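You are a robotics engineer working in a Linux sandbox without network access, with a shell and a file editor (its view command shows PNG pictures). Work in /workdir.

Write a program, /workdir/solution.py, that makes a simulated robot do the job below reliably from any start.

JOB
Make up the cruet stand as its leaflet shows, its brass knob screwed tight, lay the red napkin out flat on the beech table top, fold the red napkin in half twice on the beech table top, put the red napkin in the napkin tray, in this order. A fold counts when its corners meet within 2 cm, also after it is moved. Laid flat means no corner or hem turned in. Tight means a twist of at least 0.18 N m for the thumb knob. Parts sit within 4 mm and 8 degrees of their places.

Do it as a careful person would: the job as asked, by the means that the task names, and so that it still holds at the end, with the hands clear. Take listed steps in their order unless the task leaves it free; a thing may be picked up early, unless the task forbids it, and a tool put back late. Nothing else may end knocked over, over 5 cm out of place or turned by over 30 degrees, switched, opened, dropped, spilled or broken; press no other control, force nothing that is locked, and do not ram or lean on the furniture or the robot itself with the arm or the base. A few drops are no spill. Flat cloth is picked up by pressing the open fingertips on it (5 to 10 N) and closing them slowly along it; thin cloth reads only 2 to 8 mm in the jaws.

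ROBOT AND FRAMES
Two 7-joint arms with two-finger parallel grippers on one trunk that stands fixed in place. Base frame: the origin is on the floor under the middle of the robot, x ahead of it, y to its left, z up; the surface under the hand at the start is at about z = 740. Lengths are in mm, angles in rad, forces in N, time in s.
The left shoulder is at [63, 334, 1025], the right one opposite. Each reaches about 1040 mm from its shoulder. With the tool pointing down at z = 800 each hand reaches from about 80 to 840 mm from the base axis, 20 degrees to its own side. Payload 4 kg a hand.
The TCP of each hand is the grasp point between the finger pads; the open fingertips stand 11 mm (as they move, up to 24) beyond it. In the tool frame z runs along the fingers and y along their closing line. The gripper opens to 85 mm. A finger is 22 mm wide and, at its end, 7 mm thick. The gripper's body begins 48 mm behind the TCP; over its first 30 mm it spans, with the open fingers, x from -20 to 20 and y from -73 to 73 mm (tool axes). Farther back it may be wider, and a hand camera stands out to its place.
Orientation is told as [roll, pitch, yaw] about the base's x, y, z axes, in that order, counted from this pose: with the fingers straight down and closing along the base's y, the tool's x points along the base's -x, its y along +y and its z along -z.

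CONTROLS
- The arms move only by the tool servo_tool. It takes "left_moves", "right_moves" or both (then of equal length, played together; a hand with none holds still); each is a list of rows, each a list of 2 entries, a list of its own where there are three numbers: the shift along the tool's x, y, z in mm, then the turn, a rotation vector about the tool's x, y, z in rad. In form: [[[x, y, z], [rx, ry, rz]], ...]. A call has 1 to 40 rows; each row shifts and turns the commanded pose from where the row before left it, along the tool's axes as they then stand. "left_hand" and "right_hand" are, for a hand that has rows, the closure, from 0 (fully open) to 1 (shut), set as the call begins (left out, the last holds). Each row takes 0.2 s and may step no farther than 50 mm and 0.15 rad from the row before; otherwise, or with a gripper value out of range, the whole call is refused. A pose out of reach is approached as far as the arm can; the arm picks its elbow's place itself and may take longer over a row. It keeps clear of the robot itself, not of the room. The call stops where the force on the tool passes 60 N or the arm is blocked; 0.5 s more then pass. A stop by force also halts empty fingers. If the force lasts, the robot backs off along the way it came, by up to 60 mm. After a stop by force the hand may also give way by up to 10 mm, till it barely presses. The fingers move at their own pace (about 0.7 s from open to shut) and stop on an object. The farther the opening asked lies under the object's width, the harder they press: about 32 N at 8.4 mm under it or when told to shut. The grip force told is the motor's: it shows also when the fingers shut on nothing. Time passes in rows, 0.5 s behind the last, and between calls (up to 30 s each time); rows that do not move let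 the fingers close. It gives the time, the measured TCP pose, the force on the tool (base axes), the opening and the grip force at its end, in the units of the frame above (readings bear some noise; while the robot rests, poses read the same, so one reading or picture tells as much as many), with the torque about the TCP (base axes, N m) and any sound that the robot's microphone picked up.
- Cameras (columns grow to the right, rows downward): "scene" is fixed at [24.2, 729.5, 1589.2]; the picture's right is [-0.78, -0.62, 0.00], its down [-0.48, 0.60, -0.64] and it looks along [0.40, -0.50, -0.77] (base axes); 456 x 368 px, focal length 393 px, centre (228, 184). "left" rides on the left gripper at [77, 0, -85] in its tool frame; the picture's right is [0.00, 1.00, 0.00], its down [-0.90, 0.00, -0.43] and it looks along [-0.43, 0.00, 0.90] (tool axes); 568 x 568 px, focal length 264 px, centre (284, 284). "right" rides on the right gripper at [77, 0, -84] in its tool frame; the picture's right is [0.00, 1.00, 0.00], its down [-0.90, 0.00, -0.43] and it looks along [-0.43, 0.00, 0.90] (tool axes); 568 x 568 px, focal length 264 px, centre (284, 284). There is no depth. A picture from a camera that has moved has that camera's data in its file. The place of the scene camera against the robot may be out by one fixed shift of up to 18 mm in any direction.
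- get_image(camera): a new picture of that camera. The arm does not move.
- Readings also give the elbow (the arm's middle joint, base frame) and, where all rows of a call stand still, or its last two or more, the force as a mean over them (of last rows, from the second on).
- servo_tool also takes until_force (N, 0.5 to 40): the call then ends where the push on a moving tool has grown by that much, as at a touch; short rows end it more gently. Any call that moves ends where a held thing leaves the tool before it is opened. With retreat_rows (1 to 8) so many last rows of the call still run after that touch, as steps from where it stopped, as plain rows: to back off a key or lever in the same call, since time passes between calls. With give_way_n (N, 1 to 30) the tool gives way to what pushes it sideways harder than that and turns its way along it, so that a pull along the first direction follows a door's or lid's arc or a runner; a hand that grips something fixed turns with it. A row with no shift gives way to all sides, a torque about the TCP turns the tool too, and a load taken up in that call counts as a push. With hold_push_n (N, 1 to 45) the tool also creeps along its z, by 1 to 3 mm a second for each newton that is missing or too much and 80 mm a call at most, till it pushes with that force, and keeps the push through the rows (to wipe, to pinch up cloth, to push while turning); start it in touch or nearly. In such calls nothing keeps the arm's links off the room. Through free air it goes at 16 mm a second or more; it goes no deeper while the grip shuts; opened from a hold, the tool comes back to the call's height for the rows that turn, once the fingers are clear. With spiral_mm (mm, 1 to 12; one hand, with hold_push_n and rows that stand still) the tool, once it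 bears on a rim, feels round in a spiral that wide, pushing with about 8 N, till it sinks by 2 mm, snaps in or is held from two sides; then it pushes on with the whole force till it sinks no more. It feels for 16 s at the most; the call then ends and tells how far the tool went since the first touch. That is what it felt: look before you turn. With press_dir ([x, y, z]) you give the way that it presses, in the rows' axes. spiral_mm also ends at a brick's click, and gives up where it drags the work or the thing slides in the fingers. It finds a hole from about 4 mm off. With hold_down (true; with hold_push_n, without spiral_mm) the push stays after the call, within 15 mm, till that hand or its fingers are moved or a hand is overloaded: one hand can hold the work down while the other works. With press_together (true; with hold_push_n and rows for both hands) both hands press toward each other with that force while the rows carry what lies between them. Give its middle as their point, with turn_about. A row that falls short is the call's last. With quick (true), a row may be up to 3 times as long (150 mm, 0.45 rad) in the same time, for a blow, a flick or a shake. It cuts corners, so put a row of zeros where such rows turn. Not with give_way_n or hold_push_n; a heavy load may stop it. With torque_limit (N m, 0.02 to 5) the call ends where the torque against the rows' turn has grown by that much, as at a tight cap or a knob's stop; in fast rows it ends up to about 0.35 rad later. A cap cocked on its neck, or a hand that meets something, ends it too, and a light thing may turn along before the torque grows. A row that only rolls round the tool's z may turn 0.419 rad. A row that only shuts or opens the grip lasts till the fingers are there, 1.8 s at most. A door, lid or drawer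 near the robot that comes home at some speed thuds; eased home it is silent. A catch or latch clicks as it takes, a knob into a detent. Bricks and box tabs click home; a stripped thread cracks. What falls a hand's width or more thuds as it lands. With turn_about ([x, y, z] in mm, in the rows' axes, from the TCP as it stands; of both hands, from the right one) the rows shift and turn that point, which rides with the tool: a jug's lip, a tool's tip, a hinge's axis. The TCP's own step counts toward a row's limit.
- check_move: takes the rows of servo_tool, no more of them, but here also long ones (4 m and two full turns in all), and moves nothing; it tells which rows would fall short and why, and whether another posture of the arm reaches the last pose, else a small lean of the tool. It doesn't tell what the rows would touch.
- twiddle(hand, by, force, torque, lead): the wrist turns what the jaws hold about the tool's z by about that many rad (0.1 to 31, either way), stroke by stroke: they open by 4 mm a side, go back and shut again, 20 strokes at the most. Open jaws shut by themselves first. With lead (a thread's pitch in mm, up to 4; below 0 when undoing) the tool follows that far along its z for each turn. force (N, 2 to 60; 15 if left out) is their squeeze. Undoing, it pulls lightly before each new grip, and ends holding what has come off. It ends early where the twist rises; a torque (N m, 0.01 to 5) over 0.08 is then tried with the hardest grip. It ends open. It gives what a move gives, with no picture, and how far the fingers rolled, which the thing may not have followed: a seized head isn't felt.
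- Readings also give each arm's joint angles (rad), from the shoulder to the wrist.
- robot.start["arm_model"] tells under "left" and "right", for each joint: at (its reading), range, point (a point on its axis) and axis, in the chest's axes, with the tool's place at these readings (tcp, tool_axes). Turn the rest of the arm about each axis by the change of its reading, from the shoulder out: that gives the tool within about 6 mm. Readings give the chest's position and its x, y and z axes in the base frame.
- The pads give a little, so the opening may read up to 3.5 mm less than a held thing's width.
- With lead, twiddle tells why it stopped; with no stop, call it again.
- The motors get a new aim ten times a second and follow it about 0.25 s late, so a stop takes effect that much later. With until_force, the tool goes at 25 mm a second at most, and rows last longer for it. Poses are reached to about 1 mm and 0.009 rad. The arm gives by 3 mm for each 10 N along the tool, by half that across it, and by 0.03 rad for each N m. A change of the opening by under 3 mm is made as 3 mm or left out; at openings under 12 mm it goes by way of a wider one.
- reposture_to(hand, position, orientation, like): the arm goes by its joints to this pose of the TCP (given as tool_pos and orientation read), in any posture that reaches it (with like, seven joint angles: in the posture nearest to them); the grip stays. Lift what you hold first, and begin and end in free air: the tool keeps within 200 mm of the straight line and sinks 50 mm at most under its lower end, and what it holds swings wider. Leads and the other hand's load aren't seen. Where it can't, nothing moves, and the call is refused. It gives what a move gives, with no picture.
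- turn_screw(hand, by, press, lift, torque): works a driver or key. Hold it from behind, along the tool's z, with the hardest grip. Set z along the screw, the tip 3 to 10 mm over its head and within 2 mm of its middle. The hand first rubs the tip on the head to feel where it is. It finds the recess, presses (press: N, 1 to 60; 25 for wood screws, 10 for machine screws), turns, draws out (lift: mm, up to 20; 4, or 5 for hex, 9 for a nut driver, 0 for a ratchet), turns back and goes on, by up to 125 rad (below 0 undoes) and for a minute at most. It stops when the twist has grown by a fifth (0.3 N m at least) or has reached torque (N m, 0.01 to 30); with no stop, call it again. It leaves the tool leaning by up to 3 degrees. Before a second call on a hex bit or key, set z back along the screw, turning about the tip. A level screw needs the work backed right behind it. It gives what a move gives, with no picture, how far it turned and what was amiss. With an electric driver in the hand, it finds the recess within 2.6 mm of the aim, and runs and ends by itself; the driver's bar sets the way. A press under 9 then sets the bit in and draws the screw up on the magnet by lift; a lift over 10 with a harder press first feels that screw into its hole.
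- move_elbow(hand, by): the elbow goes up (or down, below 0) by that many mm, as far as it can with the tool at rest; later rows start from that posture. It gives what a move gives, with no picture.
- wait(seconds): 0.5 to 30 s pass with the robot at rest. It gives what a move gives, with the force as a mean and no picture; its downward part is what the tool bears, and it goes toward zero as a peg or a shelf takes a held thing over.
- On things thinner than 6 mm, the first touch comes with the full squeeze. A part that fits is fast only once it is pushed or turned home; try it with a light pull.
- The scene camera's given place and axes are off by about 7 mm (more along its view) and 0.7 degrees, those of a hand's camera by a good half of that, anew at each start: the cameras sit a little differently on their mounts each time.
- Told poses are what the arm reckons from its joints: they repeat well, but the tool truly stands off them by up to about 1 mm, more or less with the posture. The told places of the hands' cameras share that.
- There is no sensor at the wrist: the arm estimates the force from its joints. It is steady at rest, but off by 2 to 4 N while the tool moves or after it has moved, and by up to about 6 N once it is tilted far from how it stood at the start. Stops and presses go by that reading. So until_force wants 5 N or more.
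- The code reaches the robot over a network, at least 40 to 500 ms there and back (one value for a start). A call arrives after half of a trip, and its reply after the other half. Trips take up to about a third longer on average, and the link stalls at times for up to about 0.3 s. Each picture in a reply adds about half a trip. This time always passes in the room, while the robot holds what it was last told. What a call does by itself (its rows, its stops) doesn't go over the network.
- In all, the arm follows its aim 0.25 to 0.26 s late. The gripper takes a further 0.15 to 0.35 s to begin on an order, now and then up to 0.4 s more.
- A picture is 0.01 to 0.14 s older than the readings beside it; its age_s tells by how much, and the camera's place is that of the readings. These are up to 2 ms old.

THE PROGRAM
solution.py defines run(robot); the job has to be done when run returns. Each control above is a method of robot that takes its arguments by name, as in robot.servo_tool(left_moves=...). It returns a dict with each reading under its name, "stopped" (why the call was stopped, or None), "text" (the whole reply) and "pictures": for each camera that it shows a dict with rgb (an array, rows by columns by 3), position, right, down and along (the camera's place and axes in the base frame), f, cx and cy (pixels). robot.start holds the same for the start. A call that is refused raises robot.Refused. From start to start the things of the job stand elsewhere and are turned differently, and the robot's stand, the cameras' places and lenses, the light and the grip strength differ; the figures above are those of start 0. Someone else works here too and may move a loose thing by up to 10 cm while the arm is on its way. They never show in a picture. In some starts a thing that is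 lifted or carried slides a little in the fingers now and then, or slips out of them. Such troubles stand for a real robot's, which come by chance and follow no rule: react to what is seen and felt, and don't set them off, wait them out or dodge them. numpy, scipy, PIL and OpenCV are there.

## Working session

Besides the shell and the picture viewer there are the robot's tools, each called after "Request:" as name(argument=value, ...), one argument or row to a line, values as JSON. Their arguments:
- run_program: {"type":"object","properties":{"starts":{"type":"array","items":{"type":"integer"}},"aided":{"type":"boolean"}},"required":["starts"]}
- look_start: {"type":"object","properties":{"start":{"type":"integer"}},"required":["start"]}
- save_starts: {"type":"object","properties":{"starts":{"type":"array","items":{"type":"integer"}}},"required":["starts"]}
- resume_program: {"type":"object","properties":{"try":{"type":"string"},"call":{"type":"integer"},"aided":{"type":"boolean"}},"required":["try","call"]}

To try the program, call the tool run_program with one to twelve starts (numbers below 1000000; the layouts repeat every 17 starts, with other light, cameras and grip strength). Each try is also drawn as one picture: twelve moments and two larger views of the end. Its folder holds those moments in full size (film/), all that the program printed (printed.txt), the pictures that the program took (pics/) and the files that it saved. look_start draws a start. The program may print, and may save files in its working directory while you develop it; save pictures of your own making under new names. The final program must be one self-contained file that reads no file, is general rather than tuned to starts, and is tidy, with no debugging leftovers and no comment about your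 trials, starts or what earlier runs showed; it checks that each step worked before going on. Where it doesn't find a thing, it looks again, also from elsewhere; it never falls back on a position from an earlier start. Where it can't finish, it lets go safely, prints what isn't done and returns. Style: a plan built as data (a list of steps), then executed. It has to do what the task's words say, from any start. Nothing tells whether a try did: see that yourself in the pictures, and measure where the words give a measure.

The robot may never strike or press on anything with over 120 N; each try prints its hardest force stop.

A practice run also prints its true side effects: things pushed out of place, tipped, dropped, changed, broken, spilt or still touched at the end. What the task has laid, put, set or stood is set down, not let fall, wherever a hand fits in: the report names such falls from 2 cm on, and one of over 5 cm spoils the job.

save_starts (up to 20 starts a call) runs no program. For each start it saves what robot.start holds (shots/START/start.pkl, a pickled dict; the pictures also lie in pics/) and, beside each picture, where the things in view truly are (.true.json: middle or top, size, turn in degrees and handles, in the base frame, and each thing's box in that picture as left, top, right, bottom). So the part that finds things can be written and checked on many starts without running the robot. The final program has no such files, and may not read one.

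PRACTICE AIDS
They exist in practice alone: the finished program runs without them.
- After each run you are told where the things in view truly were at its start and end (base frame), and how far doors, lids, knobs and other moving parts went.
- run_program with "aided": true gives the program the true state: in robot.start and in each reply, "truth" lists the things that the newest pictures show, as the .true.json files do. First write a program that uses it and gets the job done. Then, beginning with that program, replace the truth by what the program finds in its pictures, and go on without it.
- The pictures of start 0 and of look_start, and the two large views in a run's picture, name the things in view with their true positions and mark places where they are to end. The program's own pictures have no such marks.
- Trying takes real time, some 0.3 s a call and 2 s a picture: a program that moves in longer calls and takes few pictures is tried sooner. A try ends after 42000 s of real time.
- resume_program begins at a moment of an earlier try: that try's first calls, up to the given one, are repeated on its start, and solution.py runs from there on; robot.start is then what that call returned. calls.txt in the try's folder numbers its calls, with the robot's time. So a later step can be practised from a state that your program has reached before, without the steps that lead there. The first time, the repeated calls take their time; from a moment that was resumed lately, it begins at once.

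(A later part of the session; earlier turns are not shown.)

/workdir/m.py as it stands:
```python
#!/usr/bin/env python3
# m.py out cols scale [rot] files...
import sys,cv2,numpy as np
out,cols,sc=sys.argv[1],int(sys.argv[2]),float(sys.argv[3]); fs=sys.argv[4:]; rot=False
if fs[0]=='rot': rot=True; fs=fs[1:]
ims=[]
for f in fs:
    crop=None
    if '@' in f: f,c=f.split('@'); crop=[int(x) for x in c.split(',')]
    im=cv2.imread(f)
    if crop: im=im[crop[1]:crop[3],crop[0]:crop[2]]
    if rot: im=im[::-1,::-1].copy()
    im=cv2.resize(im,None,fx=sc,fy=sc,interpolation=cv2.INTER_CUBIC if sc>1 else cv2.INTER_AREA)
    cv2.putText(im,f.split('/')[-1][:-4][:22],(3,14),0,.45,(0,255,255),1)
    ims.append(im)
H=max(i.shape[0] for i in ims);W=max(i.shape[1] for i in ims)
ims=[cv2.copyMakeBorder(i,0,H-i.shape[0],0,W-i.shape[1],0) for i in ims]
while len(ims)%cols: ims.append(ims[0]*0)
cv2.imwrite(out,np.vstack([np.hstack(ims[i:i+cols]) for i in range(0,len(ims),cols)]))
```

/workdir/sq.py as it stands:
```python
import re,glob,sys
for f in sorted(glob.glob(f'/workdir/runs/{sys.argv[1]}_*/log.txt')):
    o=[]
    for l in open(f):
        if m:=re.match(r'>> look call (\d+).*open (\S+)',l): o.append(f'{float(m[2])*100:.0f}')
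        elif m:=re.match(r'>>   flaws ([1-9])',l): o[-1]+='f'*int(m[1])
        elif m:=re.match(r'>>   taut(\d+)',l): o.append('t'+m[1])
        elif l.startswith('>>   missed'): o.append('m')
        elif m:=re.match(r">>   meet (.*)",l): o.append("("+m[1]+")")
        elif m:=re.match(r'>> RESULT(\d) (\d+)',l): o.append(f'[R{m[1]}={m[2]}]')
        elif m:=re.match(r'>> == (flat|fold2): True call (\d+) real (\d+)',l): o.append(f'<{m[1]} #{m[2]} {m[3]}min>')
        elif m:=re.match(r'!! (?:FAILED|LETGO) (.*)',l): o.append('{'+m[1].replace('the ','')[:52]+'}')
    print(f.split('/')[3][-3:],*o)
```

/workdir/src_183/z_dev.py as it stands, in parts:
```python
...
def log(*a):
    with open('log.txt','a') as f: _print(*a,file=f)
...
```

```bash
cd /workdir; cp -r src src_184; timeout 100 python3 sq.py 184 | sed 's/corners of napkin do not me[et ]*/NM/g; s/fold napkin in half/fold/g' | cut -c1-1000; grep -E '>> (packet|stowed) call|>>   (low|lifted) ' runs/184*/log.txt | sed 's/.*start//; s/\/log.txt:>> */ /; s/call.*order//; s/#.*order//; s/tips.*//; s/, / /g' | paste - - 
```

```text
180 {make room on beech top 323 stopped in row 1 (left ha} 32 49 m t322 62 t215 97 <flat #478 25min> t230 [R1=6] (1 20 6) {check first fold 531 NM} 50 t232 46 t231 48 t380 51 t377 49 t194 50 t347 58 t231 96f m t231 98ff t231 83 t231 97f t231 99 <flat #948 66min> t232 [R1=130] (13 11 99) (up 4) (4 56 20) {check first fold 1010 NM} 48 t249 49
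183 {make room on beech top 246 stopped in row 8 (left ha} 32 45 m t312 64 t231 95f t245 94f t215 97 <flat #502 32min> t220 {fold 536 fingers took too much or too} 94 t220 94 t221 93f t220 82 t231 96f t231 95f t230 83 t219 96 <flat #829 57min> t221 {fold 862 fingers took too much or too} 94 t219 93 t228 95f t228 85 t230 97f t230
187 32 48 m t320 57 t219 95f t229 96 <flat #451 23min> t229 [R1=15] (8 8 87) (up 1) (15 9 99) (up 1) <fold2 #569 30min> [R2=30] (31 16 97) {check second fold 578 NM} 26 42 t261 53 t235 85 t229 95 <flat #720 40min> m {fold 744 fingers did not take corners} 47 t231 94 t229 98 <flat #834 47min> t229 [R1=20] (20 19 99) {check first fold 884 NM} 51 t232 97 <flat #931 54min> t229 [R1=23] (23 22 98) {check first fold 982 NM} 52 t245 100 <flat #1031 60min> t218 {fold 1064 fingers took too much or to} 97 <flat #1076 63min> t197 {fold 1110 fingers took too much or to} 97 <flat #1123 66min> m t261 {fold 1162 fingers took too much or to} 95 <flat #1175 70min> t244 {fold 1209 fingers took too much or to} 99 <flat #1221 73min> t245
188 33 44 m m t306 {lay napkin out flat 356 stopped in row 4 (right hand} 42 72 t218 84 t198 77 t189 76 t212 92ff m t229 95f t213 81 t254 59 t211 74 t260 53 m t223 97 <flat #770 55min> t229 [R1=13] (4 11 95) (up 0) (0 7 100) (up 4) <fold2 #894 65min> [R2=12] (5 6 98) (up 5) [R3=13] (1 10 100) (up 5) {END draw the}
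189 {put salt shaker in its well 212 salt shaker has slid} 32 m 44 t346 69 t228 100 <flat #437 22min> t229 [R1=53] (2 17 86) (up 0) (0 8 100) (up -1) <fold2 #554 29min> [R2=21] (20 11 99) {check second fold 564 NM} 27 41 t249 58 t293 67 m t215 96f t246 98 <flat #744 42min> t231 [R1=28] (7 5 96) (up 0) (3 11 70) (up 0) <fold2 #863 49min> [R2=30] (0 3 98) (up -1) [R3=30] (24 23 92) {check napkin in tray 921 NM} 23 37 t285 61 t228 95 <flat #1031 61min> t228 [R1=14] (4 8 95) (up 6) (0 7 97) (up 0) <fold2 #1151 69min> [R2=20] (20 14 98) {check second fold 1160 NM} 27 38 m t266
190 32 50 t326 67 t228 98 <flat #368 18min> t229 [R1=11] (4 4 96) (up -1) (1 7 100) (up -1) <fold2 #485 25min> [R2=14] (2 11 95) (up -3) [R3=11] (13 16 97) (up -2) {DONE} 24 41 {lay napkin out flat 597 napkin is not in right hand } 40 m t253 62 t319 41 {lay napkin out flat 705 napkin is no longer where it} 41 {lay napkin out flat 722 napkin is no longer where it} 41 {lay napkin out flat 739 napkin is no longer where it} 41 t191 60 t184 83 t230 93f t230 98 <flat #898 52min> t231 [R1=9] (2 7 95) (up -1) (1 8 98) (up -1) <fold2 #1015 60min> [R2=23] (0 15 99) (up -2) [R3=29] (4 21 100) (up -2) {END draw the}
191 32 41 m t308 70 t230 95 <flat #409 23min> t231 [R1=3] (1 5 98) (up 0) (1 9 97) (up 1) <fold2 #529 30min> [R2=12] (0 5 90) (up 3) [R3=14] (5 6 94) (up 1) {DONE} 25 {lay napkin out flat 621 right hand cannot reach [345} 32 m 31 24 45 37 t311 {lay napkin out flat 753 stopped in row 3 (left hand)} 71 t221 {lay napkin out flat 794 stopped in row 1 (left hand)} 40 m t240 92f t229 92f t229 81 t330 51 {lay napkin out flat 982 napkin is not in left hand } 22 {lay napkin out flat 1013 right hand cannot reach [37} 26 t232 70 t333 52
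192 32 41 t323 60 t229 80 t231 94ff m t198 84 t198 87 t214 91ff t198 79 m t199 86 t228 96 <flat #672 40min> t229 [R1=30] (1 7 92) (up 0) (31 35 99) {check first fold 732 NM} 51 t230 100 <flat #780 45min> t232 [R1=33] (0 26 89) {check first fold 834 NM} 50 t379 46 t217 94f t230 97 <flat #958 59min> t231 [R1=19] (21 26 87) {check first fold 1010 NM} 50 t246 97 <flat #1060 66min> t230 [R1=14] (20 14 96) {check first fold 1111 NM} 50 t246 96 <flat #1159 73min>
193 32 44 m t255 62 t213 90 t228 98 <flat #417 23min> t229 [R1=10] (2 2 97) (up 0) (11 6 99) (up 0) <fold2 #537 30min> [R2=16] (8 17 98) (up -3) [R3=18] (12 21 99) (up -1) {DONE} 28 40 t242 39 t177 42 {lay napkin out flat 726 napkin is not in right hand } 33 m t183 76 t228 96f t228 96f t245 79 t228 93f t232 96f t231 89 t212 91fff t240 89 t219 89
195 32 48 m {lay napkin out flat 336 napkin is not in left hand } 34 t206 51 m t235 63 t215 97 <flat #474 26min> t230 [R1=10] (6 9 98) (up 2) (11 8 97) (up -1) <fold2 #588 33min> [R2=18] (19 16 93) {check second fold 598 NM} 27 38 t256 93f t230 99 <flat #698 39min> t231 [R1=17] (3 7 99) (up 0) (0 9 96) (up -1) <fold2 #825 45min> [R2=16] (1 9 99) (up -2) [R3=14] (0 4 99) (up 1) {DONE} 26 36 m m t241 44 t193 84 m t214 89 t198 85 m t216 84 t215 93ff {lay napkin out flat 1182 napkin is not in left hand }
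196 32 m 45 m t275 57 m t227 98 <flat #435 23min> t229 [R1=11] (11 10 95) (up 0) (12 7 99) (up 0) <fold2 #553 29min> [R2=18] (7 11 99) (up -1) [R3=20] (16 15 99) (up 0) {DONE} 27 40 t247 44 t291 66 t230 96 <flat #750 41min> t230 [R1=7] (8 6 99) (up 3) (6 4 98) (up -1) <fold2 #863 46min> [R2=9] (6 6 99) (up -2) [R3=13] (0 7 99) (up 0) {DONE} 27 38 t292 59 t247 69 t229 98 <flat #1064 60min> t230 [R1=9] (9 7 96) (up 0) (0 5 99) (up -1) <fold2 #1179 68min> [R2=15] (8 8 100) (up 0) [R3=17] (12 11 99) (up 0) {END draw the}
198 {put rice vinegar cruet in its well 142 rice vinegar } {put pepper shaker in its well 220 pepper shaker has } 32 49 {lay napkin out flat 397 napkin is not in right hand } 41 t296 62 m t247 98f t214 99ff t214 84 m t230 92ff t214 95 <flat #640 36min> t231 [R1=14] (0 2 99) (up 0) (0 2 97) (up 3) <fold2 #761 44min> [R2=19] (18 12 98) {check second fold 775 NM} 27 35 m t324 57 m t196 78 t229 77 t211 81 t228 97ff t229 98f {lay napkin out flat 1052 napkin is not in right hand} 41 t224
187 packet  0123 [344 -75 741] [[-21 22 1] [-13 12 1] [0 11 5]] SPREAD 30 30	188 packet  1230 [393 -94 744] [[-12 -1 3] [-8 -3 5] [-9 3 6]] SPREAD 12 12
188 lifted    1023 [333 71 794] [[-10 3 1] [-13 2 1] [-11 -1 4]] SPREAD 13 13 	188 low       0123 [432 -320 779] [[9 -4 0] [-3 -2 0] [-1 -4 4]] SPREAD 12 12 
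188 stowed  1203 [435 -344 748] [[-11 1 4] [-9 8 6] [-10 0 7]] SPREAD 13 12	189 packet  2103 [325 -65 741] [[5 -2 4] [-9 13 5] [12 7 6]] SPREAD 21 21
189 packet  0123 [332 -46 741] [[14 -20 0] [26 -13 9] [24 -16 9]] SPREAD 30 29	189 lifted    0123 [266 150 784] [[8 -17 14] [18 -18 15] [16 -19 15]] SPREAD 29 25 
189 low       0123 [372 -260 763] [[9 -12 18] [19 -12 19] [16 -12 19]] SPREAD 29 22 	189 stowed  0123 [372 -275 746] [[10 -22 1] [20 -13 15] [19 -18 16]] SPREAD 30 26
189 packet  0321 [340 -68 741] [[7 4 1] [19 -7 3] [7 9 6]] SPREAD 20 20	190 packet  0213 [276 -23 741] [[-5 2 0] [-8 12 2] [1 9 3]] SPREAD 14 14
190 lifted    1230 [220 174 793] [[5 -7 4] [7 -6 5] [1 -8 7]] SPREAD 10 9 	190 low       1230 [332 -260 776] [[4 -5 6] [7 -3 6] [1 -5 10]] SPREAD 11 7 
190 stowed  0213 [332 -288 746] [[2 -2 0] [-2 7 1] [5 8 5]] SPREAD 11 10	190 packet  0123 [277 -57 741] [[4 4 6] [4 16 7] [-6 22 7]] SPREAD 23 22
190 lifted    3210 [219 179 791] [[9 -5 3] [9 -13 10] [5 -14 10]] SPREAD 18 15 	190 low       3210 [317 -263 772] [[9 -4 5] [9 -10 14] [6 -11 15]] SPREAD 19 13 
190 stowed  0123 [318 -306 746] [[4 4 5] [4 17 6] [-3 28 8]] SPREAD 29 28	191 packet  3120 [287 -21 741] [[5 -2 1] [-6 -3 1] [-4 -1 9]] SPREAD 12 11
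191 lifted    3201 [225 173 794] [[-8 0 1] [-9 0 3] [3 -4 5]] SPREAD 12 12 	191 low       3201 [336 -319 776] [[-8 1 1] [-9 2 3] [2 -2 5]] SPREAD 11 11 
191 stowed  3120 [336 -341 746] [[2 -2 1] [-9 1 1] [-9 5 7]] SPREAD 14 13	193 packet  2013 [332 -80 741] [[3 6 2] [-5 6 2] [6 14 5]] SPREAD 16 15
193 lifted    3102 [276 142 791] [[-12 -2 2] [-5 -5 4] [-5 -7 4]] SPREAD 12 12 	193 low       3102 [388 -420 773] [[-11 -1 3] [-4 -3 5] [-4 -5 6]] SPREAD 11 11 
193 stowed  2103 [381 -448 746] [[-8 7 3] [1 4 5] [7 16 5]] SPREAD 18 17	195 packet  3012 [453 -139 741] [[-6 4 3] [10 -5 3] [7 3 13]] SPREAD 18 18
195 packet  0123 [438 -154 741] [[9 8 4] [5 4 5] [9 7 12]] SPREAD 16 12	195 lifted    1023 [383 -72 797] [[-9 -2 2] [-6 -2 3] [-2 -1 3]] SPREAD 9 9 
195 low       1023 [493 -372 781] [[-9 -2 3] [-5 -1 3] [-1 -1 3]] SPREAD 9 9 	195 stowed  0123 [481 -400 746] [[7 5 5] [3 3 6] [3 11 9]] SPREAD 14 11
196 packet  1203 [383 -96 742] [[4 -6 1] [10 -4 2] [18 -1 4]] SPREAD 18 18	196 lifted    1230 [323 69 796] [[5 -6 3] [17 -5 3] [10 -6 4]] SPREAD 17 17 
196 low       1230 [423 -421 779] [[5 -5 4] [17 -4 4] [9 -5 5]] SPREAD 17 17 	196 stowed  1203 [419 -444 749] [[6 -5 0] [13 -7 2] [20 2 2]] SPREAD 20 20
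196 packet  1032 [388 -105 741] [[-5 2 1] [-2 8 2] [1 9 3]] SPREAD 9 9	196 lifted    3210 [323 73 796] [[3 -1 1] [2 -5 3] [-4 -4 3]] SPREAD 7 7 
196 low       3210 [421 -421 779] [[3 -1 1] [2 -5 4] [-3 -3 5]] SPREAD 7 6 	196 stowed  1302 [418 -450 748] [[-1 10 1] [-5 0 2] [3 11 2]] SPREAD 13 13
196 packet  2103 [382 -102 741] [[-3 6 3] [6 2 6] [12 5 8]] SPREAD 15 15	196 lifted    1203 [321 68 796] [[3 -3 1] [7 -6 5] [14 -6 5]] SPREAD 16 15 
196 low       1203 [417 -421 780] [[4 -2 2] [7 -4 6] [14 -4 6]] SPREAD 15 14 	196 stowed  1203 [417 -448 748] [[3 -4 0] [10 -6 2] [17 1 5]] SPREAD 17 17
198 packet  2013 [281 -17 741] [[11 -6 5] [17 -2 5] [-1 4 7]] SPREAD 19 18	
```

```bash
cd /workdir; for s in 188 191; do awk '/== STEP make room/{f=1} f{print} /== STEP make sure/{if(f)exit}' runs/184_start$s/log.txt | grep -v pic | cut -c1-130 | head -16; done;  grep -B7 -m1 '!! FAILED lay' runs/184_start188/log.txt | cut -c1-250;  grep -B5 -E '!! FAILED lay.*(753|794)' runs/184_start191/log.txt | cut -c1-230
```

```text
== STEP make room on the beech top 224
#225 611.7 servo L2 [644.6, 114.6, 951.6] [-0.0, 0.0, 0.0] q[0.9, 0.5, 1.5, 2.6] F[0, -1, 1] w85.2 g0.2  [2s] 
#226 613.3 servo L1 [643.7, 111.6, 949.5] [0.0, 0.0, -0.0] q[0.9, 0.5, 1.5, 2.5] F[-1, 0, 0] w85.2 g0.1  [1s] 
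#228 615.3 servo L4 [642.9, 260.9, 948.8] [-0.0, -0.0, -0.0] q[1.1, 0.5, 1.4, 2.7] F[0, 0, 0] w85.2 g0.0  [1s] 
#230 616.7 servo L2 [634.2, 187.1, 949.1] [0.0, -0.0, 0.0] q[1.0, 0.5, 1.4, 2.6] F[2, 1, -1] w85.2 g0.0  [1s] 
#232 619.6 servo L1 [658.1, 186.6, 920.0] [-0.0, -0.0, -0.04] q[1.0, 0.5, 1.4, 2.7] F[0, 0, -1] w44.0 g0.0  [2s] 
#233 622.1 servo L3 [658.4, 186.2, 875.1] [-0.0, -0.0, -0.04] q[1.1, 0.5, 1.3, 2.6] F[0, 0, 1] w44.0 g0.1  [2s] 
#234 624.0 servo L1 [658.6, 187.7, 876.0] [0.0, -0.0, -0.03] q[1.1, 0.5, 1.3, 2.6] F[-1, 3, 1] w27.6 g25.8  [2s] 
#235 625.3 servo L3 [657.7, 186.4, 880.1] [0.0, 0.0, -0.03] q[1.0, 0.5, 1.3, 2.7] F[-1, 0, -14] w27.3 g26.3  [3s] 
#236 632.0 servo L26 [661.6, 443.7, 893.8] [-0.0, 0.0, -0.03] q[1.0, 0.5, 1.3, 3.1] F[0, 1, -14] w26.7 g25.4  [13s] 
#237 633.7 servo L5 [660.6, 444.2, 879.7] [-0.0, 0.0, -0.03] q[1.1, 0.5, 1.3, 3.1] F[2, -3, -8] w26.7 g25.7  [3s] 
#238 634.8 servo L2 [660.5, 444.2, 879.7] [-0.0, -0.0, -0.03] q[1.1, 0.5, 1.3, 3.1] F[1, -4, -3] w26.7 g25.6  [2s] 
#239 636.1 servo L2 [659.4, 446.1, 879.8] [-0.0, 0.0, -0.03] q[1.1, 0.5, 1.3, 3.1] F[1, 0, -14] w26.7 g25.9  [2s] 
#240 638.2 servo L7 [659.5, 380.3, 887.0] [-0.0, 0.0, -0.03] q[1.1, 0.5, 1.3, 3.0] F[2, 1, -14] w26.7 g25.7  [4s] 
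#241 639.5 servo L3 [659.7, 380.0, 880.0] [0.0, 0.0, -0.03] q[1.1, 0.5, 1.3, 2.9] F[-4, -1, -8] w26.7 g26.0  [2s] 
#242 640.6 servo L2 [659.7, 380.0, 880.0] [0.0, -0.0, -0.03] q[1.1, 0.5, 1.3, 2.9] F[-4, -2, 0] w26.7 g25.9  [2s] 
== STEP make room on the beech top 235
#236 626.0 servo L2 [550.2, 179.4, 950.0] [0.0, 0.0, 0.0] q[1.4, 0.5, 1.3, 2.5] F[0, -1, -1] w85.2 g0.1  [2s] 
#238 628.4 servo L4 [550.3, 327.6, 950.0] [0.0, 0.0, 0.0] q[1.5, 0.5, 1.2, 2.7] F[1, 0, -1] w85.2 g0.1  [1s] 
#240 630.4 servo L2 [539.9, 254.9, 949.3] [0.0, 0.0, 0.0] q[1.5, 0.5, 1.2, 2.6] F[-1, 0, 0] w85.2 g0.2  [1s] 
#242 633.5 servo L1 [564.8, 253.2, 920.6] [-0.0, 0.0, 0.03] q[1.4, 0.5, 1.2, 2.6] F[0, -2, -1] w44.0 g0.1  [2s] 
#243 635.9 servo L3 [564.9, 253.6, 876.3] [-0.0, 0.0, 0.03] q[1.5, 0.6, 1.1, 2.5] F[-1, -1, 0] w44.0 g0.0  [2s] 
#244 637.6 servo L1 [564.8, 253.3, 876.4] [-0.0, 0.0, 0.03] q[1.5, 0.6, 1.1, 2.5] F[-1, -2, 0] w27.5 g26.0  [2s] 
#245 638.8 servo L3 [564.3, 253.8, 882.4] [0.0, 0.0, 0.03] q[1.5, 0.6, 1.1, 2.5] F[1, 0, -14] w27.2 g25.5  [2s] 
#246 644.1 servo L20 [572.0, 443.1, 893.4] [-0.0, 0.0, 0.03] q[1.4, 0.6, 1.2, 2.9] F[0, -2, -16] w27.2 g25.3  [10s] 
#247 645.8 servo L5 [570.8, 445.0, 882.7] [-0.0, -0.0, 0.03] q[1.5, 0.6, 1.1, 2.9] F[2, -2, -2] w27.2 g25.9  [3s] 
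#248 646.8 servo L2 [570.8, 444.9, 882.7] [-0.0, -0.0, 0.03] q[1.5, 0.6, 1.1, 2.9] F[5, -2, -8] w27.2 g25.9  [2s] 
#249 648.4 servo L5 [566.5, 397.4, 882.9] [-0.0, 0.01, 0.03] q[1.5, 0.6, 1.1, 2.8] F[1, -1, -16] w27.2 g25.4  [3s] 
#250 649.5 servo L2 [567.9, 397.6, 882.7] [0.0, 0.0, 0.03] q[1.5, 0.6, 1.1, 2.8] F[-5, -1, -6] w27.2 g26.0  [2s] 
#251 650.5 servo L2 [568.0, 397.5, 882.6] [0.0, 0.0, 0.03] q[1.5, 0.6, 1.1, 2.8] F[-10, 0, 7] w27.2 g25.5  [2s] 
#252 651.5 servo L2 [568.0, 397.5, 882.6] [0.0, 0.0, 0.03] q[1.5, 0.6, 1.1, 2.8] F[-8, 0, 0] w27.2 g26.3  [2s] 
#253 653.3 servo L5 [570.3, 349.8, 883.1] [0.0, -0.0, 0.03] q[1.5, 0.6, 1.1, 2.7] F[-1, 2, -10] w27.2 g26.0  [4s] 
#350 840.6 servo L2 [360.7, 156.5, 1020.6] [-0.0, -0.0, -3.14] q[1.8, -0.0, 1.2, -0.5] F[1, -4, 2] w1.9 g25.8 R2 [360.8, -144.3, 1021.2] [0.0, 0.0, 3.14] q[1.8, 0.0, 1.2, -0.6] F[0, 2, 0] w1.9 g26.0  [5s] 
#351 842.1 servo L4 [430.9, 156.5, 984.9] [-0.01, 0.0, 3.14] q[1.7, -0.1, 1.1, -0.3] F[-2, -4, 1] w1.9 g25.7 R4 [430.7, -143.9, 985.8] [0.0, -0.0, 3.14] q[1.7, 0.0, 1.1, -0.5] F[-1, 4, -2] w1.9 g26.1  [6s] 
#352 843.8 servo L5 [495.4, 157.7, 913.5] [-0.01, 0.0, 3.14] q[1.6, -0.2, 1.0, -0.2] F[0, -3, 1] w1.9 g25.4 R5 [495.6, -143.5, 915.5] [0.0, 0.0, 3.14] q[1.6, 0.0, 1.0, -0.4] F[-1, 4, -1] w1.9 g25.2  [6s] 
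#353 846.0 servo L7 [589.8, 154.6, 824.2] [0.0, -0.0, 3.14] q[1.4, -0.2, 1.0, -0.1] F[0, -4, 1] w1.9 g25.3 R7 [590.3, -144.5, 825.5] [0.0, -0.0, 3.14] q[1.4, 0.0, 1.0, -0.4] F[0, 3, -2] w1.9 g25.8  [9s] 
#354 848.7 servo L10 [652.6, 154.6, 795.6] [-0.0, 0.01, -3.14] q[1.2, -0.2, 1.0, -0.1] F[-12, -3, 11] w1.9 g26.2 R10 [658.1, -144.4, 801.8] [-0.0, 0.0, 3.14] q[1.1, 0.0, 1.1, -0.3] F[-3, 4, 11] w1.9 g26.0  [17s] 
#355 850.1 servo L3 [657.8, 152.7, 793.1] [0.01, 0.01, -3.14] q[1.1, -0.2, 1.0, -0.1] F[-20, 4, 25] w1.9 g26.1 R3 [663.8, -140.3, 801.1] [0.0, 0.02, 3.14] q[1.1, 0.0, 1.1, -0.3] F[-3, -2, 32] w1.9 g25.9  [12s] 
#356 851.6 servo L4 [664.5, 148.8, 792.4] [0.01, 0.02, -3.14] q[1.1, -0.2, 1.1, -0.2] F[-9, 1, 6] w1.9 g25.2 R4 [668.0, -138.3, 801.0] [0.0, 0.01, 3.14] q[1.0, 0.0, 1.1, -0.3] F[-1, 0, 5] w1.9 g25.7 stopped in row 4 (right hand): the force on the too
!! FAILED lay the napkin out flat 356 stopped in row 4 (right hand): the force on the tool passed its limit at 68 N (the readings are from after the stop); the commanded pose is now the measured one 
#749 1508.2 servo L5 [446.4, 188.0, 912.0] [-0.01, 0.0, 3.14] q[1.8, 0.2, 0.9, -0.6] F[-2, -5, -1] w1.5 g25.8 R5 [446.2, -116.4, 912.2] [0.0, -0.0, 3.14] q[1.7, -0.3, 1.0, -0.3] F[1, 4, 0] w2.8 g25.6  [5s] 
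#750 1510.2 servo L7 [539.2, 184.7, 836.1] [-0.01, 0.01, 3.14] q[1.6, 0.3, 0.9, -0.5] F[-10, -6, 22] w1.5 g25.6 R7 [538.2, -117.5, 824.0] [0.0, -0.0, -3.14] q[1.5, -0.4, 0.9, -0.1] F[1, 5, 1] w2.5 g26.2  [8s] 
#751 1513.0 servo L11 [603.4, 188.0, 790.0] [0.0, -0.02, 3.14] q[1.4, 0.3, 0.9, -0.5] F[-14, -5, 19] w1.5 g25.4 R11 [605.3, -118.3, 789.7] [0.0, -0.0, -3.14] q[1.3, -0.4, 1.0, -0.1] F[0, 5, 0] w2.8 g26.6  [13s] 
#752 1514.0 servo L2 [606.0, 186.5, 789.6] [-0.02, -0.02, -3.14] q[1.3, 0.3, 1.0, -0.5] F[-22, 5, 37] w1.5 g26.0 R2 [606.0, -111.1, 781.1] [0.0, -0.0, -3.14] q[1.3, -0.4, 1.0, -0.1] F[0, 3, 1] w2.5 g25.5  [5s] 
#753 1515.5 servo L3 [608.1, 185.0, 789.8] [-0.04, -0.02, -3.14] q[1.3, 0.3, 1.0, -0.5] F[-1, -2, 0] w1.5 g25.8 R3 [610.9, -104.2, 775.2] [0.0, -0.0, -3.14] q[1.3, -0.4, 1.0, -0.1] F[0, 3, 0] w2.0 g26.0 stopped in row 3 (left hand
!! FAILED lay the napkin out flat 753 stopped in row 3 (left hand): the force on the tool passed its limit at 64 N (the readings are from after the stop); the commanded pose is now the measured one 
--
#790 1585.7 servo L8 [553.7, 103.3, 822.0] [-0.0, -0.0, -3.14] q[1.4, 0.3, 1.0, -0.7] F[-2, -1, -1] w2.5 g26.4 R8 [556.3, -32.3, 825.6] [0.0, 0.0, 3.14] q[1.3, -0.2, 1.0, -0.4] F[0, 0, 0] w2.0 g25.7  [11s] {'stops so far': '1, the
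#791 1587.9 servo L8 [607.2, 102.5, 791.3] [0.0, -0.0, 3.14] q[1.2, 0.4, 1.0, -0.6] F[-2, 0, -2] w2.5 g25.5 R8 [608.4, -33.9, 792.8] [0.0, 0.0, 3.14] q[1.1, -0.2, 1.1, -0.4] F[-1, 1, 1] w2.0 g26.0  [11s] {'stops so far': '1, the h
#792 1588.9 servo L2 [609.4, 95.4, 781.8] [0.01, -0.0, 3.14] q[1.2, 0.4, 1.0, -0.6] F[-3, 2, -1] w2.5 g25.8 R2 [610.2, -27.2, 783.4] [-0.0, 0.0, 3.14] q[1.1, -0.2, 1.1, -0.4] F[0, -2, 0] w2.0 g26.0  [5s] {'stops so far': '1, the h
#793 1591.9 servo L2 [613.5, 95.0, 773.1] [0.02, 0.0, 3.14] q[1.2, 1.2, 1.4, -1.1] F[-3, 13, 0] w2.5 g26.0 R2 [614.6, -25.9, 774.2] [-0.02, 0.0, 3.14] q[1.1, -0.2, 1.0, -0.4] F[1, -15, 3] w2.0 g26.0  [20s] {'stops so far': '1, the
#794 1592.7 servo L2 [613.4, 94.8, 773.5] [0.02, 0.0, 3.14] q[1.2, 1.2, 1.4, -1.1] F[0, -1, 0] w2.5 g26.1 R2 [614.7, -25.7, 774.8] [-0.02, 0.0, 3.14] q[1.1, -0.2, 1.0, -0.4] F[0, -1, 1] w2.0 g25.7 stopped in row 1 (left hand): the
!! FAILED lay the napkin out flat 794 stopped in row 1 (left hand): the arm was blocked (hand on the other arm); the commanded pose is now the measured one 
```

```bash
cd /workdir; grep -B5 -E '!! FAILED lay.*(621|1013)' runs/184_start191/log.txt | cut -c1-330 | sed 's/{.stops so far[^,]*,[^,]*,//'; grep -B2 -E '!! FAILED lay.*not in the' runs/184_*/log.txt | grep servo | sed 's/.*start//; s/\/log.txt//; s/ q\[[^]]*\]//g; s/ \[-\?0[^]]*\]//g' | cut -c1-190; cat f4.py | head -20
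```

```text
#617 1276.9 servo R1 [346.9, -302.1, 772.4] [0.0, -0.01, 0.01] q[2.4, 1.3, 0.6, 1.8] F[0, 1, 2] w4.5 g0.0  [6s] 
#618 1278.1 servo R1 [346.8, -302.1, 772.6] [0.0, -0.01, 0.01] q[2.4, 1.3, 0.6, 1.8] F[0, 1, 2] w2.0 g24.7  [7s] 
#619 1279.5 servo R4 [346.6, -303.0, 837.5] [0.0, 0.0, 0.01] q[2.3, 0.9, 0.8, 2.1] F[-1, 0, 0] w2.0 g25.6  [6s] 
#620 1281.3 servo R6 [345.1, -183.1, 836.1] [0.0, 0.01, -0.0] q[2.2, 0.9, 0.8, 1.8] F[0, 0, -1] w2.0 g25.5  [6s] 
#621 1283.5 servo R14 [346.0, -57.4, 819.2] [0.0, 0.0, -0.0] q[2.0, 1.3, 1.4, 1.2] F[0, 0, 1] w2.0 g25.8  [8s] {'right hand out of reach, approached as far as the arm can': 'row 7 (row 7: joint 1 at its end (1 is at the shoulder); short by 8.0 mm and 0.0 rad)'}
!! FAILED lay the napkin out flat 621 the right hand cannot reach [345.  85. 799.] 
--
#1009 1971.0 servo R1 [487.7, -295.0, 771.9] [0.0, 0.0, 0.01] q[1.9, 0.8, 0.7, 2.4] F[0, 1, 2] w5.2 g0.6  [10s] {'stops so far': '2, the hardest at 64 N'}
#1010 1972.3 servo R1 [487.8, -294.8, 771.6] [0.0, 0.0, 0.01] q[1.9, 0.8, 0.7, 2.4] F[0, 2, 3] w2.0 g25.4  [7s] {'stops so far': '2, the hardest at 64 N'}
#1011 1973.7 servo R4 [487.4, -295.4, 836.7] [0.0, 0.0, 0.01] q[1.9, 0.7, 0.9, 2.5] F[0, 0, 0] w2.0 g25.7  [9s] {'stops so far': '2, the hardest at 64 N'}
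#1012 1975.7 servo R7 [451.9, -178.7, 835.8] [-0.0, -0.0, 0.28] q[1.9, 0.7, 0.9, 2.4] F[0, 1, -1] w2.0 g26.1  [13s] {'stops so far': '2, the hardest at 64 N'}
#1013 1978.1 servo R15 [412.5, -40.3, 817.6] [0.0, 0.0, 0.28] q[1.8, 1.3, 1.5, 1.7] F[-1, 2, 0] w2.0 g25.8  [16s] {'right hand out of reach, approached as far as the arm can': 'row 8 (row 8: joint 1 at its end (1 is at the shoulder); short by 5.0 mm and 0.0 rad)', 'stops so far': '2, the hardest at 64 N'}
!! FAILED lay the napkin out flat 1013 the right hand cannot reach [373.  89. 799.] 
190-#596 1223.5 servo L10 [480.0, 227.8, 1096.9] F[-1, -1, 0] w2.0 g44.8 R10 [480.3, 21.9, 1098.4] F[-2, 0, -1] w1.2 g43.8  [9s] 
190-#597 1225.7 servo L9 [480.5, 255.6, 1096.8] F[-2, -2, 1] w2.0 g44.4 R9 [480.6, -5.3, 1098.0] F[-1, -1, 1] w0.0 g29.1 stopped in row 4 (right hand): the force on the tool changed by as mu
191-#981 1918.6 servo L9 [481.2, 151.0, 1099.1] F[-1, -4, -1] w0.8 g25.3 R9 [479.6, -110.6, 1097.2] F[-1, 4, 0] w0.8 g25.7 stopped in row 4 (right hand): the force on the tool changed by as 
191-#982 1919.8 servo L6 [480.9, 154.3, 1099.1] F[-1, -1, -2] w0.0 g20.7 R6 [480.3, -113.0, 1097.5] F[0, 1, -1] w0.8 g26.2 stopped in row 2 (left hand): the force on the tool changed by as m
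193-#725 1440.1 servo L8 [480.0, 154.1, 1098.4] F[-2, -1, 1] w1.6 g35.3 R8 [479.0, -92.2, 1098.8] F[0, 2, -1] w1.6 g34.9 stopped in row 3 (left hand): the force on the tool changed by as muc
193-#726 1441.5 servo L7 [479.4, 160.9, 1098.9] F[-2, 2, 0] w1.6 g35.5 R7 [479.2, -98.9, 1098.1] F[-1, -1, 1] w0.0 g28.1 stopped in row 2 (left hand): the force on the tool changed by as muc
195-#335 861.6 servo L9 [581.3, 207.7, 1097.5] F[0, 0, 1] w0.6 g20.6 R9 [580.4, -76.7, 1099.2] F[0, 0, -3] w1.9 g32.9  [10s] 
195-#336 863.2 servo L5 [581.0, 222.0, 1098.5] F[0, 0, 2] w0.0 g12.0 R5 [581.0, -91.2, 1099.4] F[-1, -1, -3] w1.9 g32.9 stopped in row 3 (right hand): the force on the tool changed by as muc
195-#1181 2254.2 servo L8 [579.8, 178.6, 1097.3] F[0, -4, 0] w2.6 g33.0 R8 [580.4, -48.3, 1097.3] F[-4, 5, -2] w1.9 g32.7 stopped in row 2 (right hand): the force on the tool changed by as m
195-#1182 2255.4 servo L8 [580.9, 181.7, 1097.8] F[-1, 0, 0] w0.0 g26.5 R8 [581.4, -52.5, 1097.3] F[-2, 0, -2] w1.9 g32.5 stopped in row 2 (right hand): the force on the tool changed by as m
198-#396 962.3 servo L5 [353.8, 259.1, 871.5] F[1, -1, 0] w2.0 g35.5 R5 [518.3, 22.9, 870.1] F[0, 2, 1] w0.3 g34.6  [9s] 
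198-#397 964.9 servo L9 [470.7, 243.0, 1080.4] F[0, 0, -1] w2.0 g35.0 R9 [482.6, -27.4, 1080.1] F[1, 2, 3] w0.0 g27.4 stopped in row 9 (right hand): the held thing left the tool; the command
198-#1051 2187.5 servo L10 [481.4, 221.0, 1098.3] F[1, 0, -1] w2.0 g34.8 R10 [480.7, -8.5, 1097.5] F[1, 2, 2] w1.4 g23.4  [10s] 
198-#1052 2189.2 servo L8 [481.3, 230.8, 1098.4] F[1, 0, 0] w2.0 g34.8 R8 [480.2, -18.2, 1098.3] F[1, 3, 3] w0.0 g12.6 stopped in row 2 (left hand): the force on the tool changed by as much 
import re,glob,sys
pat=sys.argv[2] if len(sys.argv)>2 else 'strip|jut|c0|clasped|over0.87|landed|packet|stowed'
for f in sorted(glob.glob(f'/workdir/runs/{sys.argv[1]}*/log.txt')):
    print('==',f.split('/')[3][-3:]); last=None; out=[]
    for l in open(f):
        if m:=re.match(r'>> +('+pat+r') +(?:call |#)(\d+)(?: t .*area \S+)? (.*)',l):
            t=re.sub(r'\(\[[^\]]*\], 8\d\.\d\)','',m[3]); t=re.sub(r'[\[\],()]+',lambda k:'|' if ']' in k[0] else '',t).replace('order ','').replace('SPREAD','S')
            if m[1]==last=='jut': out.pop()
            out.append(f'{m[1][:5]} {m[2]} {t}'); last=m[1]
    print('\n'.join(out))
```

```bash
cd /workdir; python3 m.py v/a.png 8 0.5 $(ls runs/184_start183/s*look.png | sed -n 4,19p) $(ls runs/184_start192/s*look.png | sed -n 4,11p) $(ls runs/184_start198/s*look.png | sed -n 4,11p) $(ls runs/184_start180/s*look.png | sed -n 5,12p)
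```

```text
(no output)
```

View /workdir/v/a.png

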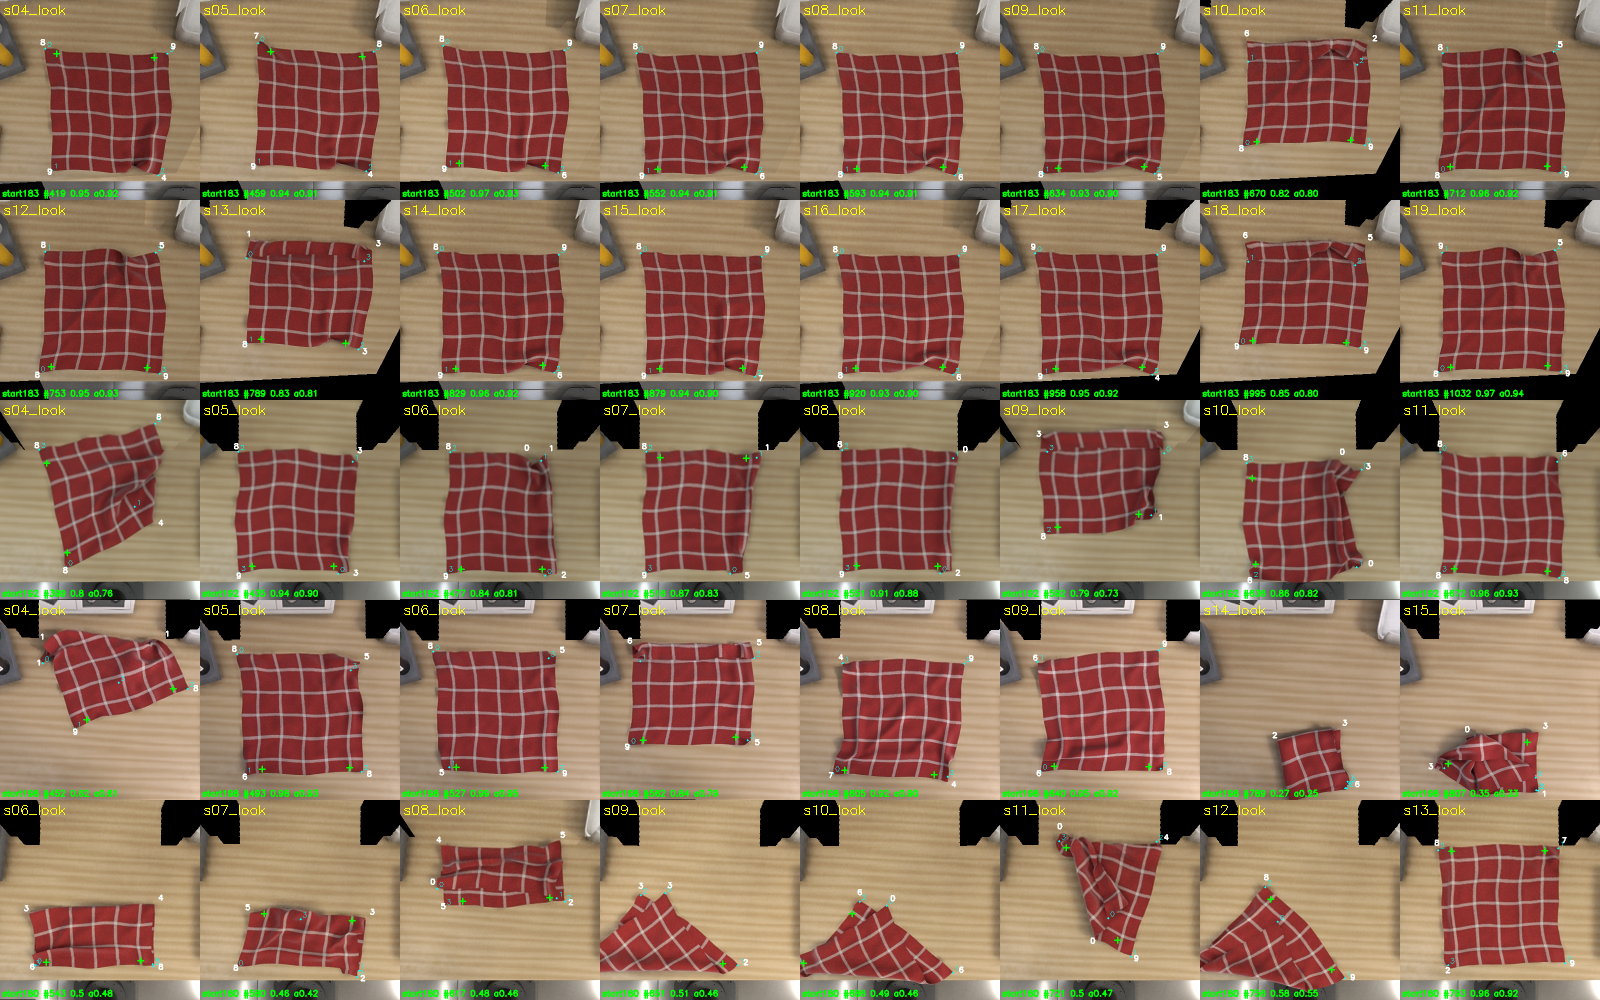

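```bash
cd /workdir; python3 f4.py 184 'strip' | paste -s -d' ' | sed 's/==/\n/g'; python3 f4.py 184_start192 'taut\d+|pulled|laid|strip' | cut -c1-150 | head -12; python3 f4.py 184_start180 'taut\d+|pulled|laid|strip' | cut -c1-150 | tail -4;  python3 m.py v/a.png 5 0.8 runs/184_start192/s*strip.png runs/184_start187/s*strip.png runs/184_start180/s*strip.png runs/184_start189/s0*strip.png
```

```text
 180 strip 527 30 335 202 741| 5 -4 1| 21 338 -110 741| 5 3 1| strip 998 438 -85 741| 339 -2 751| 419 258 741| 346 209 749| 
 183  
 187 strip 498 30 352 256 741| -6 -1 1| 21 326 -62 742| -4 14 2| strip 880 03 350 245 741| 18 8 0| 12 323 -64 748| -11 10 0| strip 978 30 359 255 741| -15 -17 3| 12 327 -58 746| -3 -2 0| 
 188 strip 820 03 381 211 741| -1 -3 0| 12 394 -108 744| -12 3 3| 
 189 strip 484 03 342 186 741| 16 51 0| 12 352 -84 741| -5 2 0| strip 793 32 329 243 741| 2 5 0| 01 331 -42 741| 10 -26 0| strip 1079 12 337 227 741| 3 1 7| 03 330 -86 741| 14 3 1| 
 190 strip 416 30 306 252 741| -3 -2 1| 21 280 -67 741| -1 11 2| strip 944 32 288 242 741| 5 -1 2| 01 281 -78 741| 3 7 4| 
 191 strip 459 01 278 254 741| 2 -2 2| 32 290 -63 741| -1 -1 2| 
 192 strip 720 03 333 230 741| 2 -7 4| 12 355 -88 741| -25 17 2| strip 830 03 324 201 741| 33 1 3| 12 373 -109 741| 2 16 5| strip 1006 10 359 223 741| -12 -15 3| 23 319 -92 741| 5 7 4| strip 1107 10 355 222 741| -5 -12 6| 23 327 -91 741| 2 5 5| 
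 193 strip 464 30 357 234 741| -9 -3 1| 21 336 -85 741| -4 9 3| 
 195 strip 521 21 423 177 741| 3 1 2| 30 453 -136 741| -5 8 3| strip 747 32 459 186 741| -2 -2 1| 01 435 -135 741| 12 7 9| 
 196 strip 483 30 409 215 741| -10 -5 1| 12 385 -95 743| 3 -10 0| strip 797 23 390 201 743| -5 -4 2| 10 401 -118 741| -5 5 2| strip 1111 30 406 219 741| -7 -5 1| 21 378 -99 741| -2 9 1| 
 198 strip 688 01 293 245 741| 12 3 0| 23 293 -68 741| 5 5 12|
== 192
taut2 690 513 257 801| 506 -45 803| 462 -38 1068| 466 211 1059| tips 480 204 1074| 2.0 479 -25 1071| 2.0|
pulle 696 340 234 745| 355 -75 741| 486 -54 872| 488 188 861| tips 502 181 875| 2.0 502 -41 874| 2.0|
laid 710 30 340 196 743| -3 38 3| 21 338 -34 740| 20 -45 1| tips 354 181 744| 2.0 355 -22 744| 2.0|
strip 720 03 333 230 741| 2 -7 4| 12 355 -88 741| -25 17 2|
taut2 800 522 236 798| 520 -72 826| 479 -41 1054| 469 211 1058| tips 479 206 1073| 2.0 480 -26 1070| 2.0|
pulle 806 326 205 741| 374 -104 743| 500 -58 860| 491 187 859| tips 500 181 874| 2.0 502 -43 876| 2.0|
laid 820 03 325 205 741| 31 -33 0| 21 376 -69 742| -1 -38 2| tips 367 157 744| 2.0 380 -53 746| 2.0|
strip 830 03 324 201 741| 33 1 3| 12 373 -109 741| 2 16 5|
taut2 976 462 215 1061| 518 223 818| 509 -73 807| 465 -29 1054| tips 479 206 1073| 2.0 478 -26 1071| 2.0|
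pulle 982 485 191 864| 353 215 741| 332 -86 741| 489 -43 859| tips 502 181 876| 2.0 502 -41 876| 2.0|
laid 996 10 359 215 741| -17 -37 3| 23 321 -89 741| 10 36 2| tips 356 161 745| 2.0 345 -38 745| 2.0|
taut2 968 560 -133 812| 480 -101 1066| 467 151 1058| 514 167 816| tips 479 145 1073| 2.2 480 -87 1071| 2.2|
pulle 974 431 -98 741| 503 -56 870| 491 188 861| 355 202 751| tips 503 181 875| 2.2 502 -42 875| 2.2|
laid 988 439 -93 741| 374 -27 741| 361 174 744| 353 209 751| tips 374 159 745| 2.2 374 -13 744| 2.2|
strip 998 438 -85 741| 339 -2 751| 419 258 741| 346 209 749|
```

View /workdir/v/a.png

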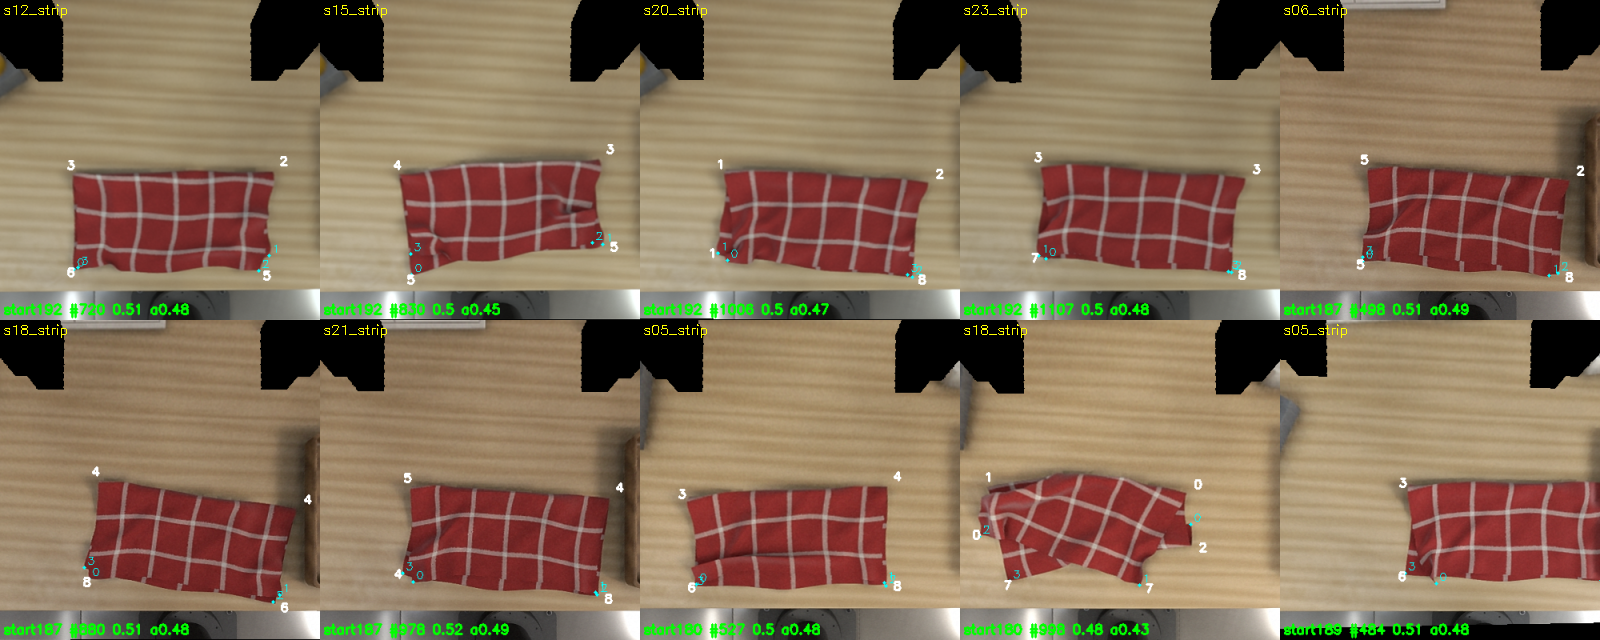

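```bash
cd /workdir; cat > t6.py <<'E'
import re,glob,ast,numpy as np,sys
R=[]
for f in sorted(sum((glob.glob(f'/workdir/runs/{r}_*/log.txt') for r in sys.argv[1:]),[])):
    g=[]
    for l in open(f):
        if m:=re.match(r'>>   goals (\[.*?\]) (\[.*?\])',l): g.append((np.array(eval(m[1])),np.array(eval(m[2]))))
        elif m:=re.match(r'>> strip call \d+ .*area \S+ (.*)',l): s=m[1]
        elif m:=re.match(r'>> RESULT1 (\d+)',l):
            if g:
                d=g[-2][0]-g[-2][1]; d2=g[-1][0]-g[-1][1]; v=re.findall(r'\[(-?\d+), (-?\d+), -?\d+\]',s)
                R.append((round(np.linalg.norm(d)),int(d[0]),int(m[1]),f[14:17]+'_'+f.split('start')[1][:3],[tuple(map(int,x)) for x in (v[1],v[3])] if int(m[1])<70 else ''))
            g=[]
R.sort(key=lambda r:r[2])
print(' | '.join(f"R{r[2]} d{r[0]} s{r[1]}"+(f" {r[4]}".replace(', ',',') if r[2]>13 else '') for r in R))
ok=[r for r in R if r[2]<40 and r[0]>300]
X=np.array([[1,r[1],r[0]-315] for r in ok]); Y=np.array([np.ravel(r[4]) for r in ok]); c=np.linalg.lstsq(X,Y,rcond=None)[0]; print(c.round(2),Y.std(0).round(1),(Y-X@c).std(0).round(1))
E
python3 t6.py 180 182 183 184
```

```text
R3 d308 s-17 | R4 d312 s7 | R5 d316 s-9 | R6 d312 s-1 | R6 d308 s-12 | R6 d314 s-13 | R6 d303 s-10 | R6 d310 s8 | R7 d316 s19 | R7 d311 s-22 | R7 d308 s-16 | R8 d309 s-6 | R8 d307 s12 | R8 d306 s31 | R8 d301 s9 | R8 d314 s23 | R9 d314 s19 | R9 d306 s-5 | R9 d308 s-17 | R9 d310 s9 | R9 d312 s23 | R10 d306 s0 | R10 d317 s-12 | R10 d308 s-9 | R10 d313 s16 | R10 d309 s-24 | R11 d309 s33 | R11 d309 s-17 | R11 d315 s19 | R11 d311 s17 | R12 d309 s19 | R12 d312 s-23 | R12 d311 s-40 | R13 d319 s22 | R13 d311 s2 | R13 d305 s-3 | R14 d314 s-37 [(9,11),(-4,-3)] | R14 d311 s22 [(-1,-2),(4,-13)] | R14 d308 s18 [(4,1),(2,7)] | R14 d304 s5 [(3,1),(14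,3)] | R14 d306 s29 [(-5,-12),(2,5)] | R14 d313 s4 [(12,3),(5,5)] | R15 d304 s28 [(-6,-1),(-4,14)] | R17 d319 s25 [(-15,-4),(16,2)] | R17 d316 s15 [(-2,-2),(12,7)] | R18 d315 s7 [(-16,-9),(-2,4)] | R19 d290 s21 [(-12,-15),(5,7)] | R20 d308 s-7 [(12,15),(-1,1)] | R20 d291 s22 [(18,8),(-11,10)] | R21 d307 s5 [(16,14),(2,-3)] | R23 d306 s25 [(-15,-17),(-3,-2)] | R25 d317 s-8 [(18,-8),(-4,9)] | R28 d314 s-16 [(-2,-4),(-21,18)] | R28 d314 s-15 [(2,5),(10,-26)] | R29 d316 s19 [(17,23),(8,-7)] | R30 d295 s-6 [(2,-7),(-25,17)] | R31 d308 s-2 [(22,-4),(-4,31)] | R33 d301 s-15 [(33,1),(2,16)] | R36 d312 s-24 [(7,-35),(-4,4)] | R53 d311 s4 [(16,51),(-5,2)] | R129 d308 s19  | R130 d266 s0  | R144 d313 s8 
[[ 0.11 -2.38 -0.63  2.83]
 [-0.22  0.02  0.13 -0.01]
 [-0.46  0.09  0.06 -0.15]] [9.1 7.7 6.2 7.8] [7.9 7.7 5.7 7.8]
```

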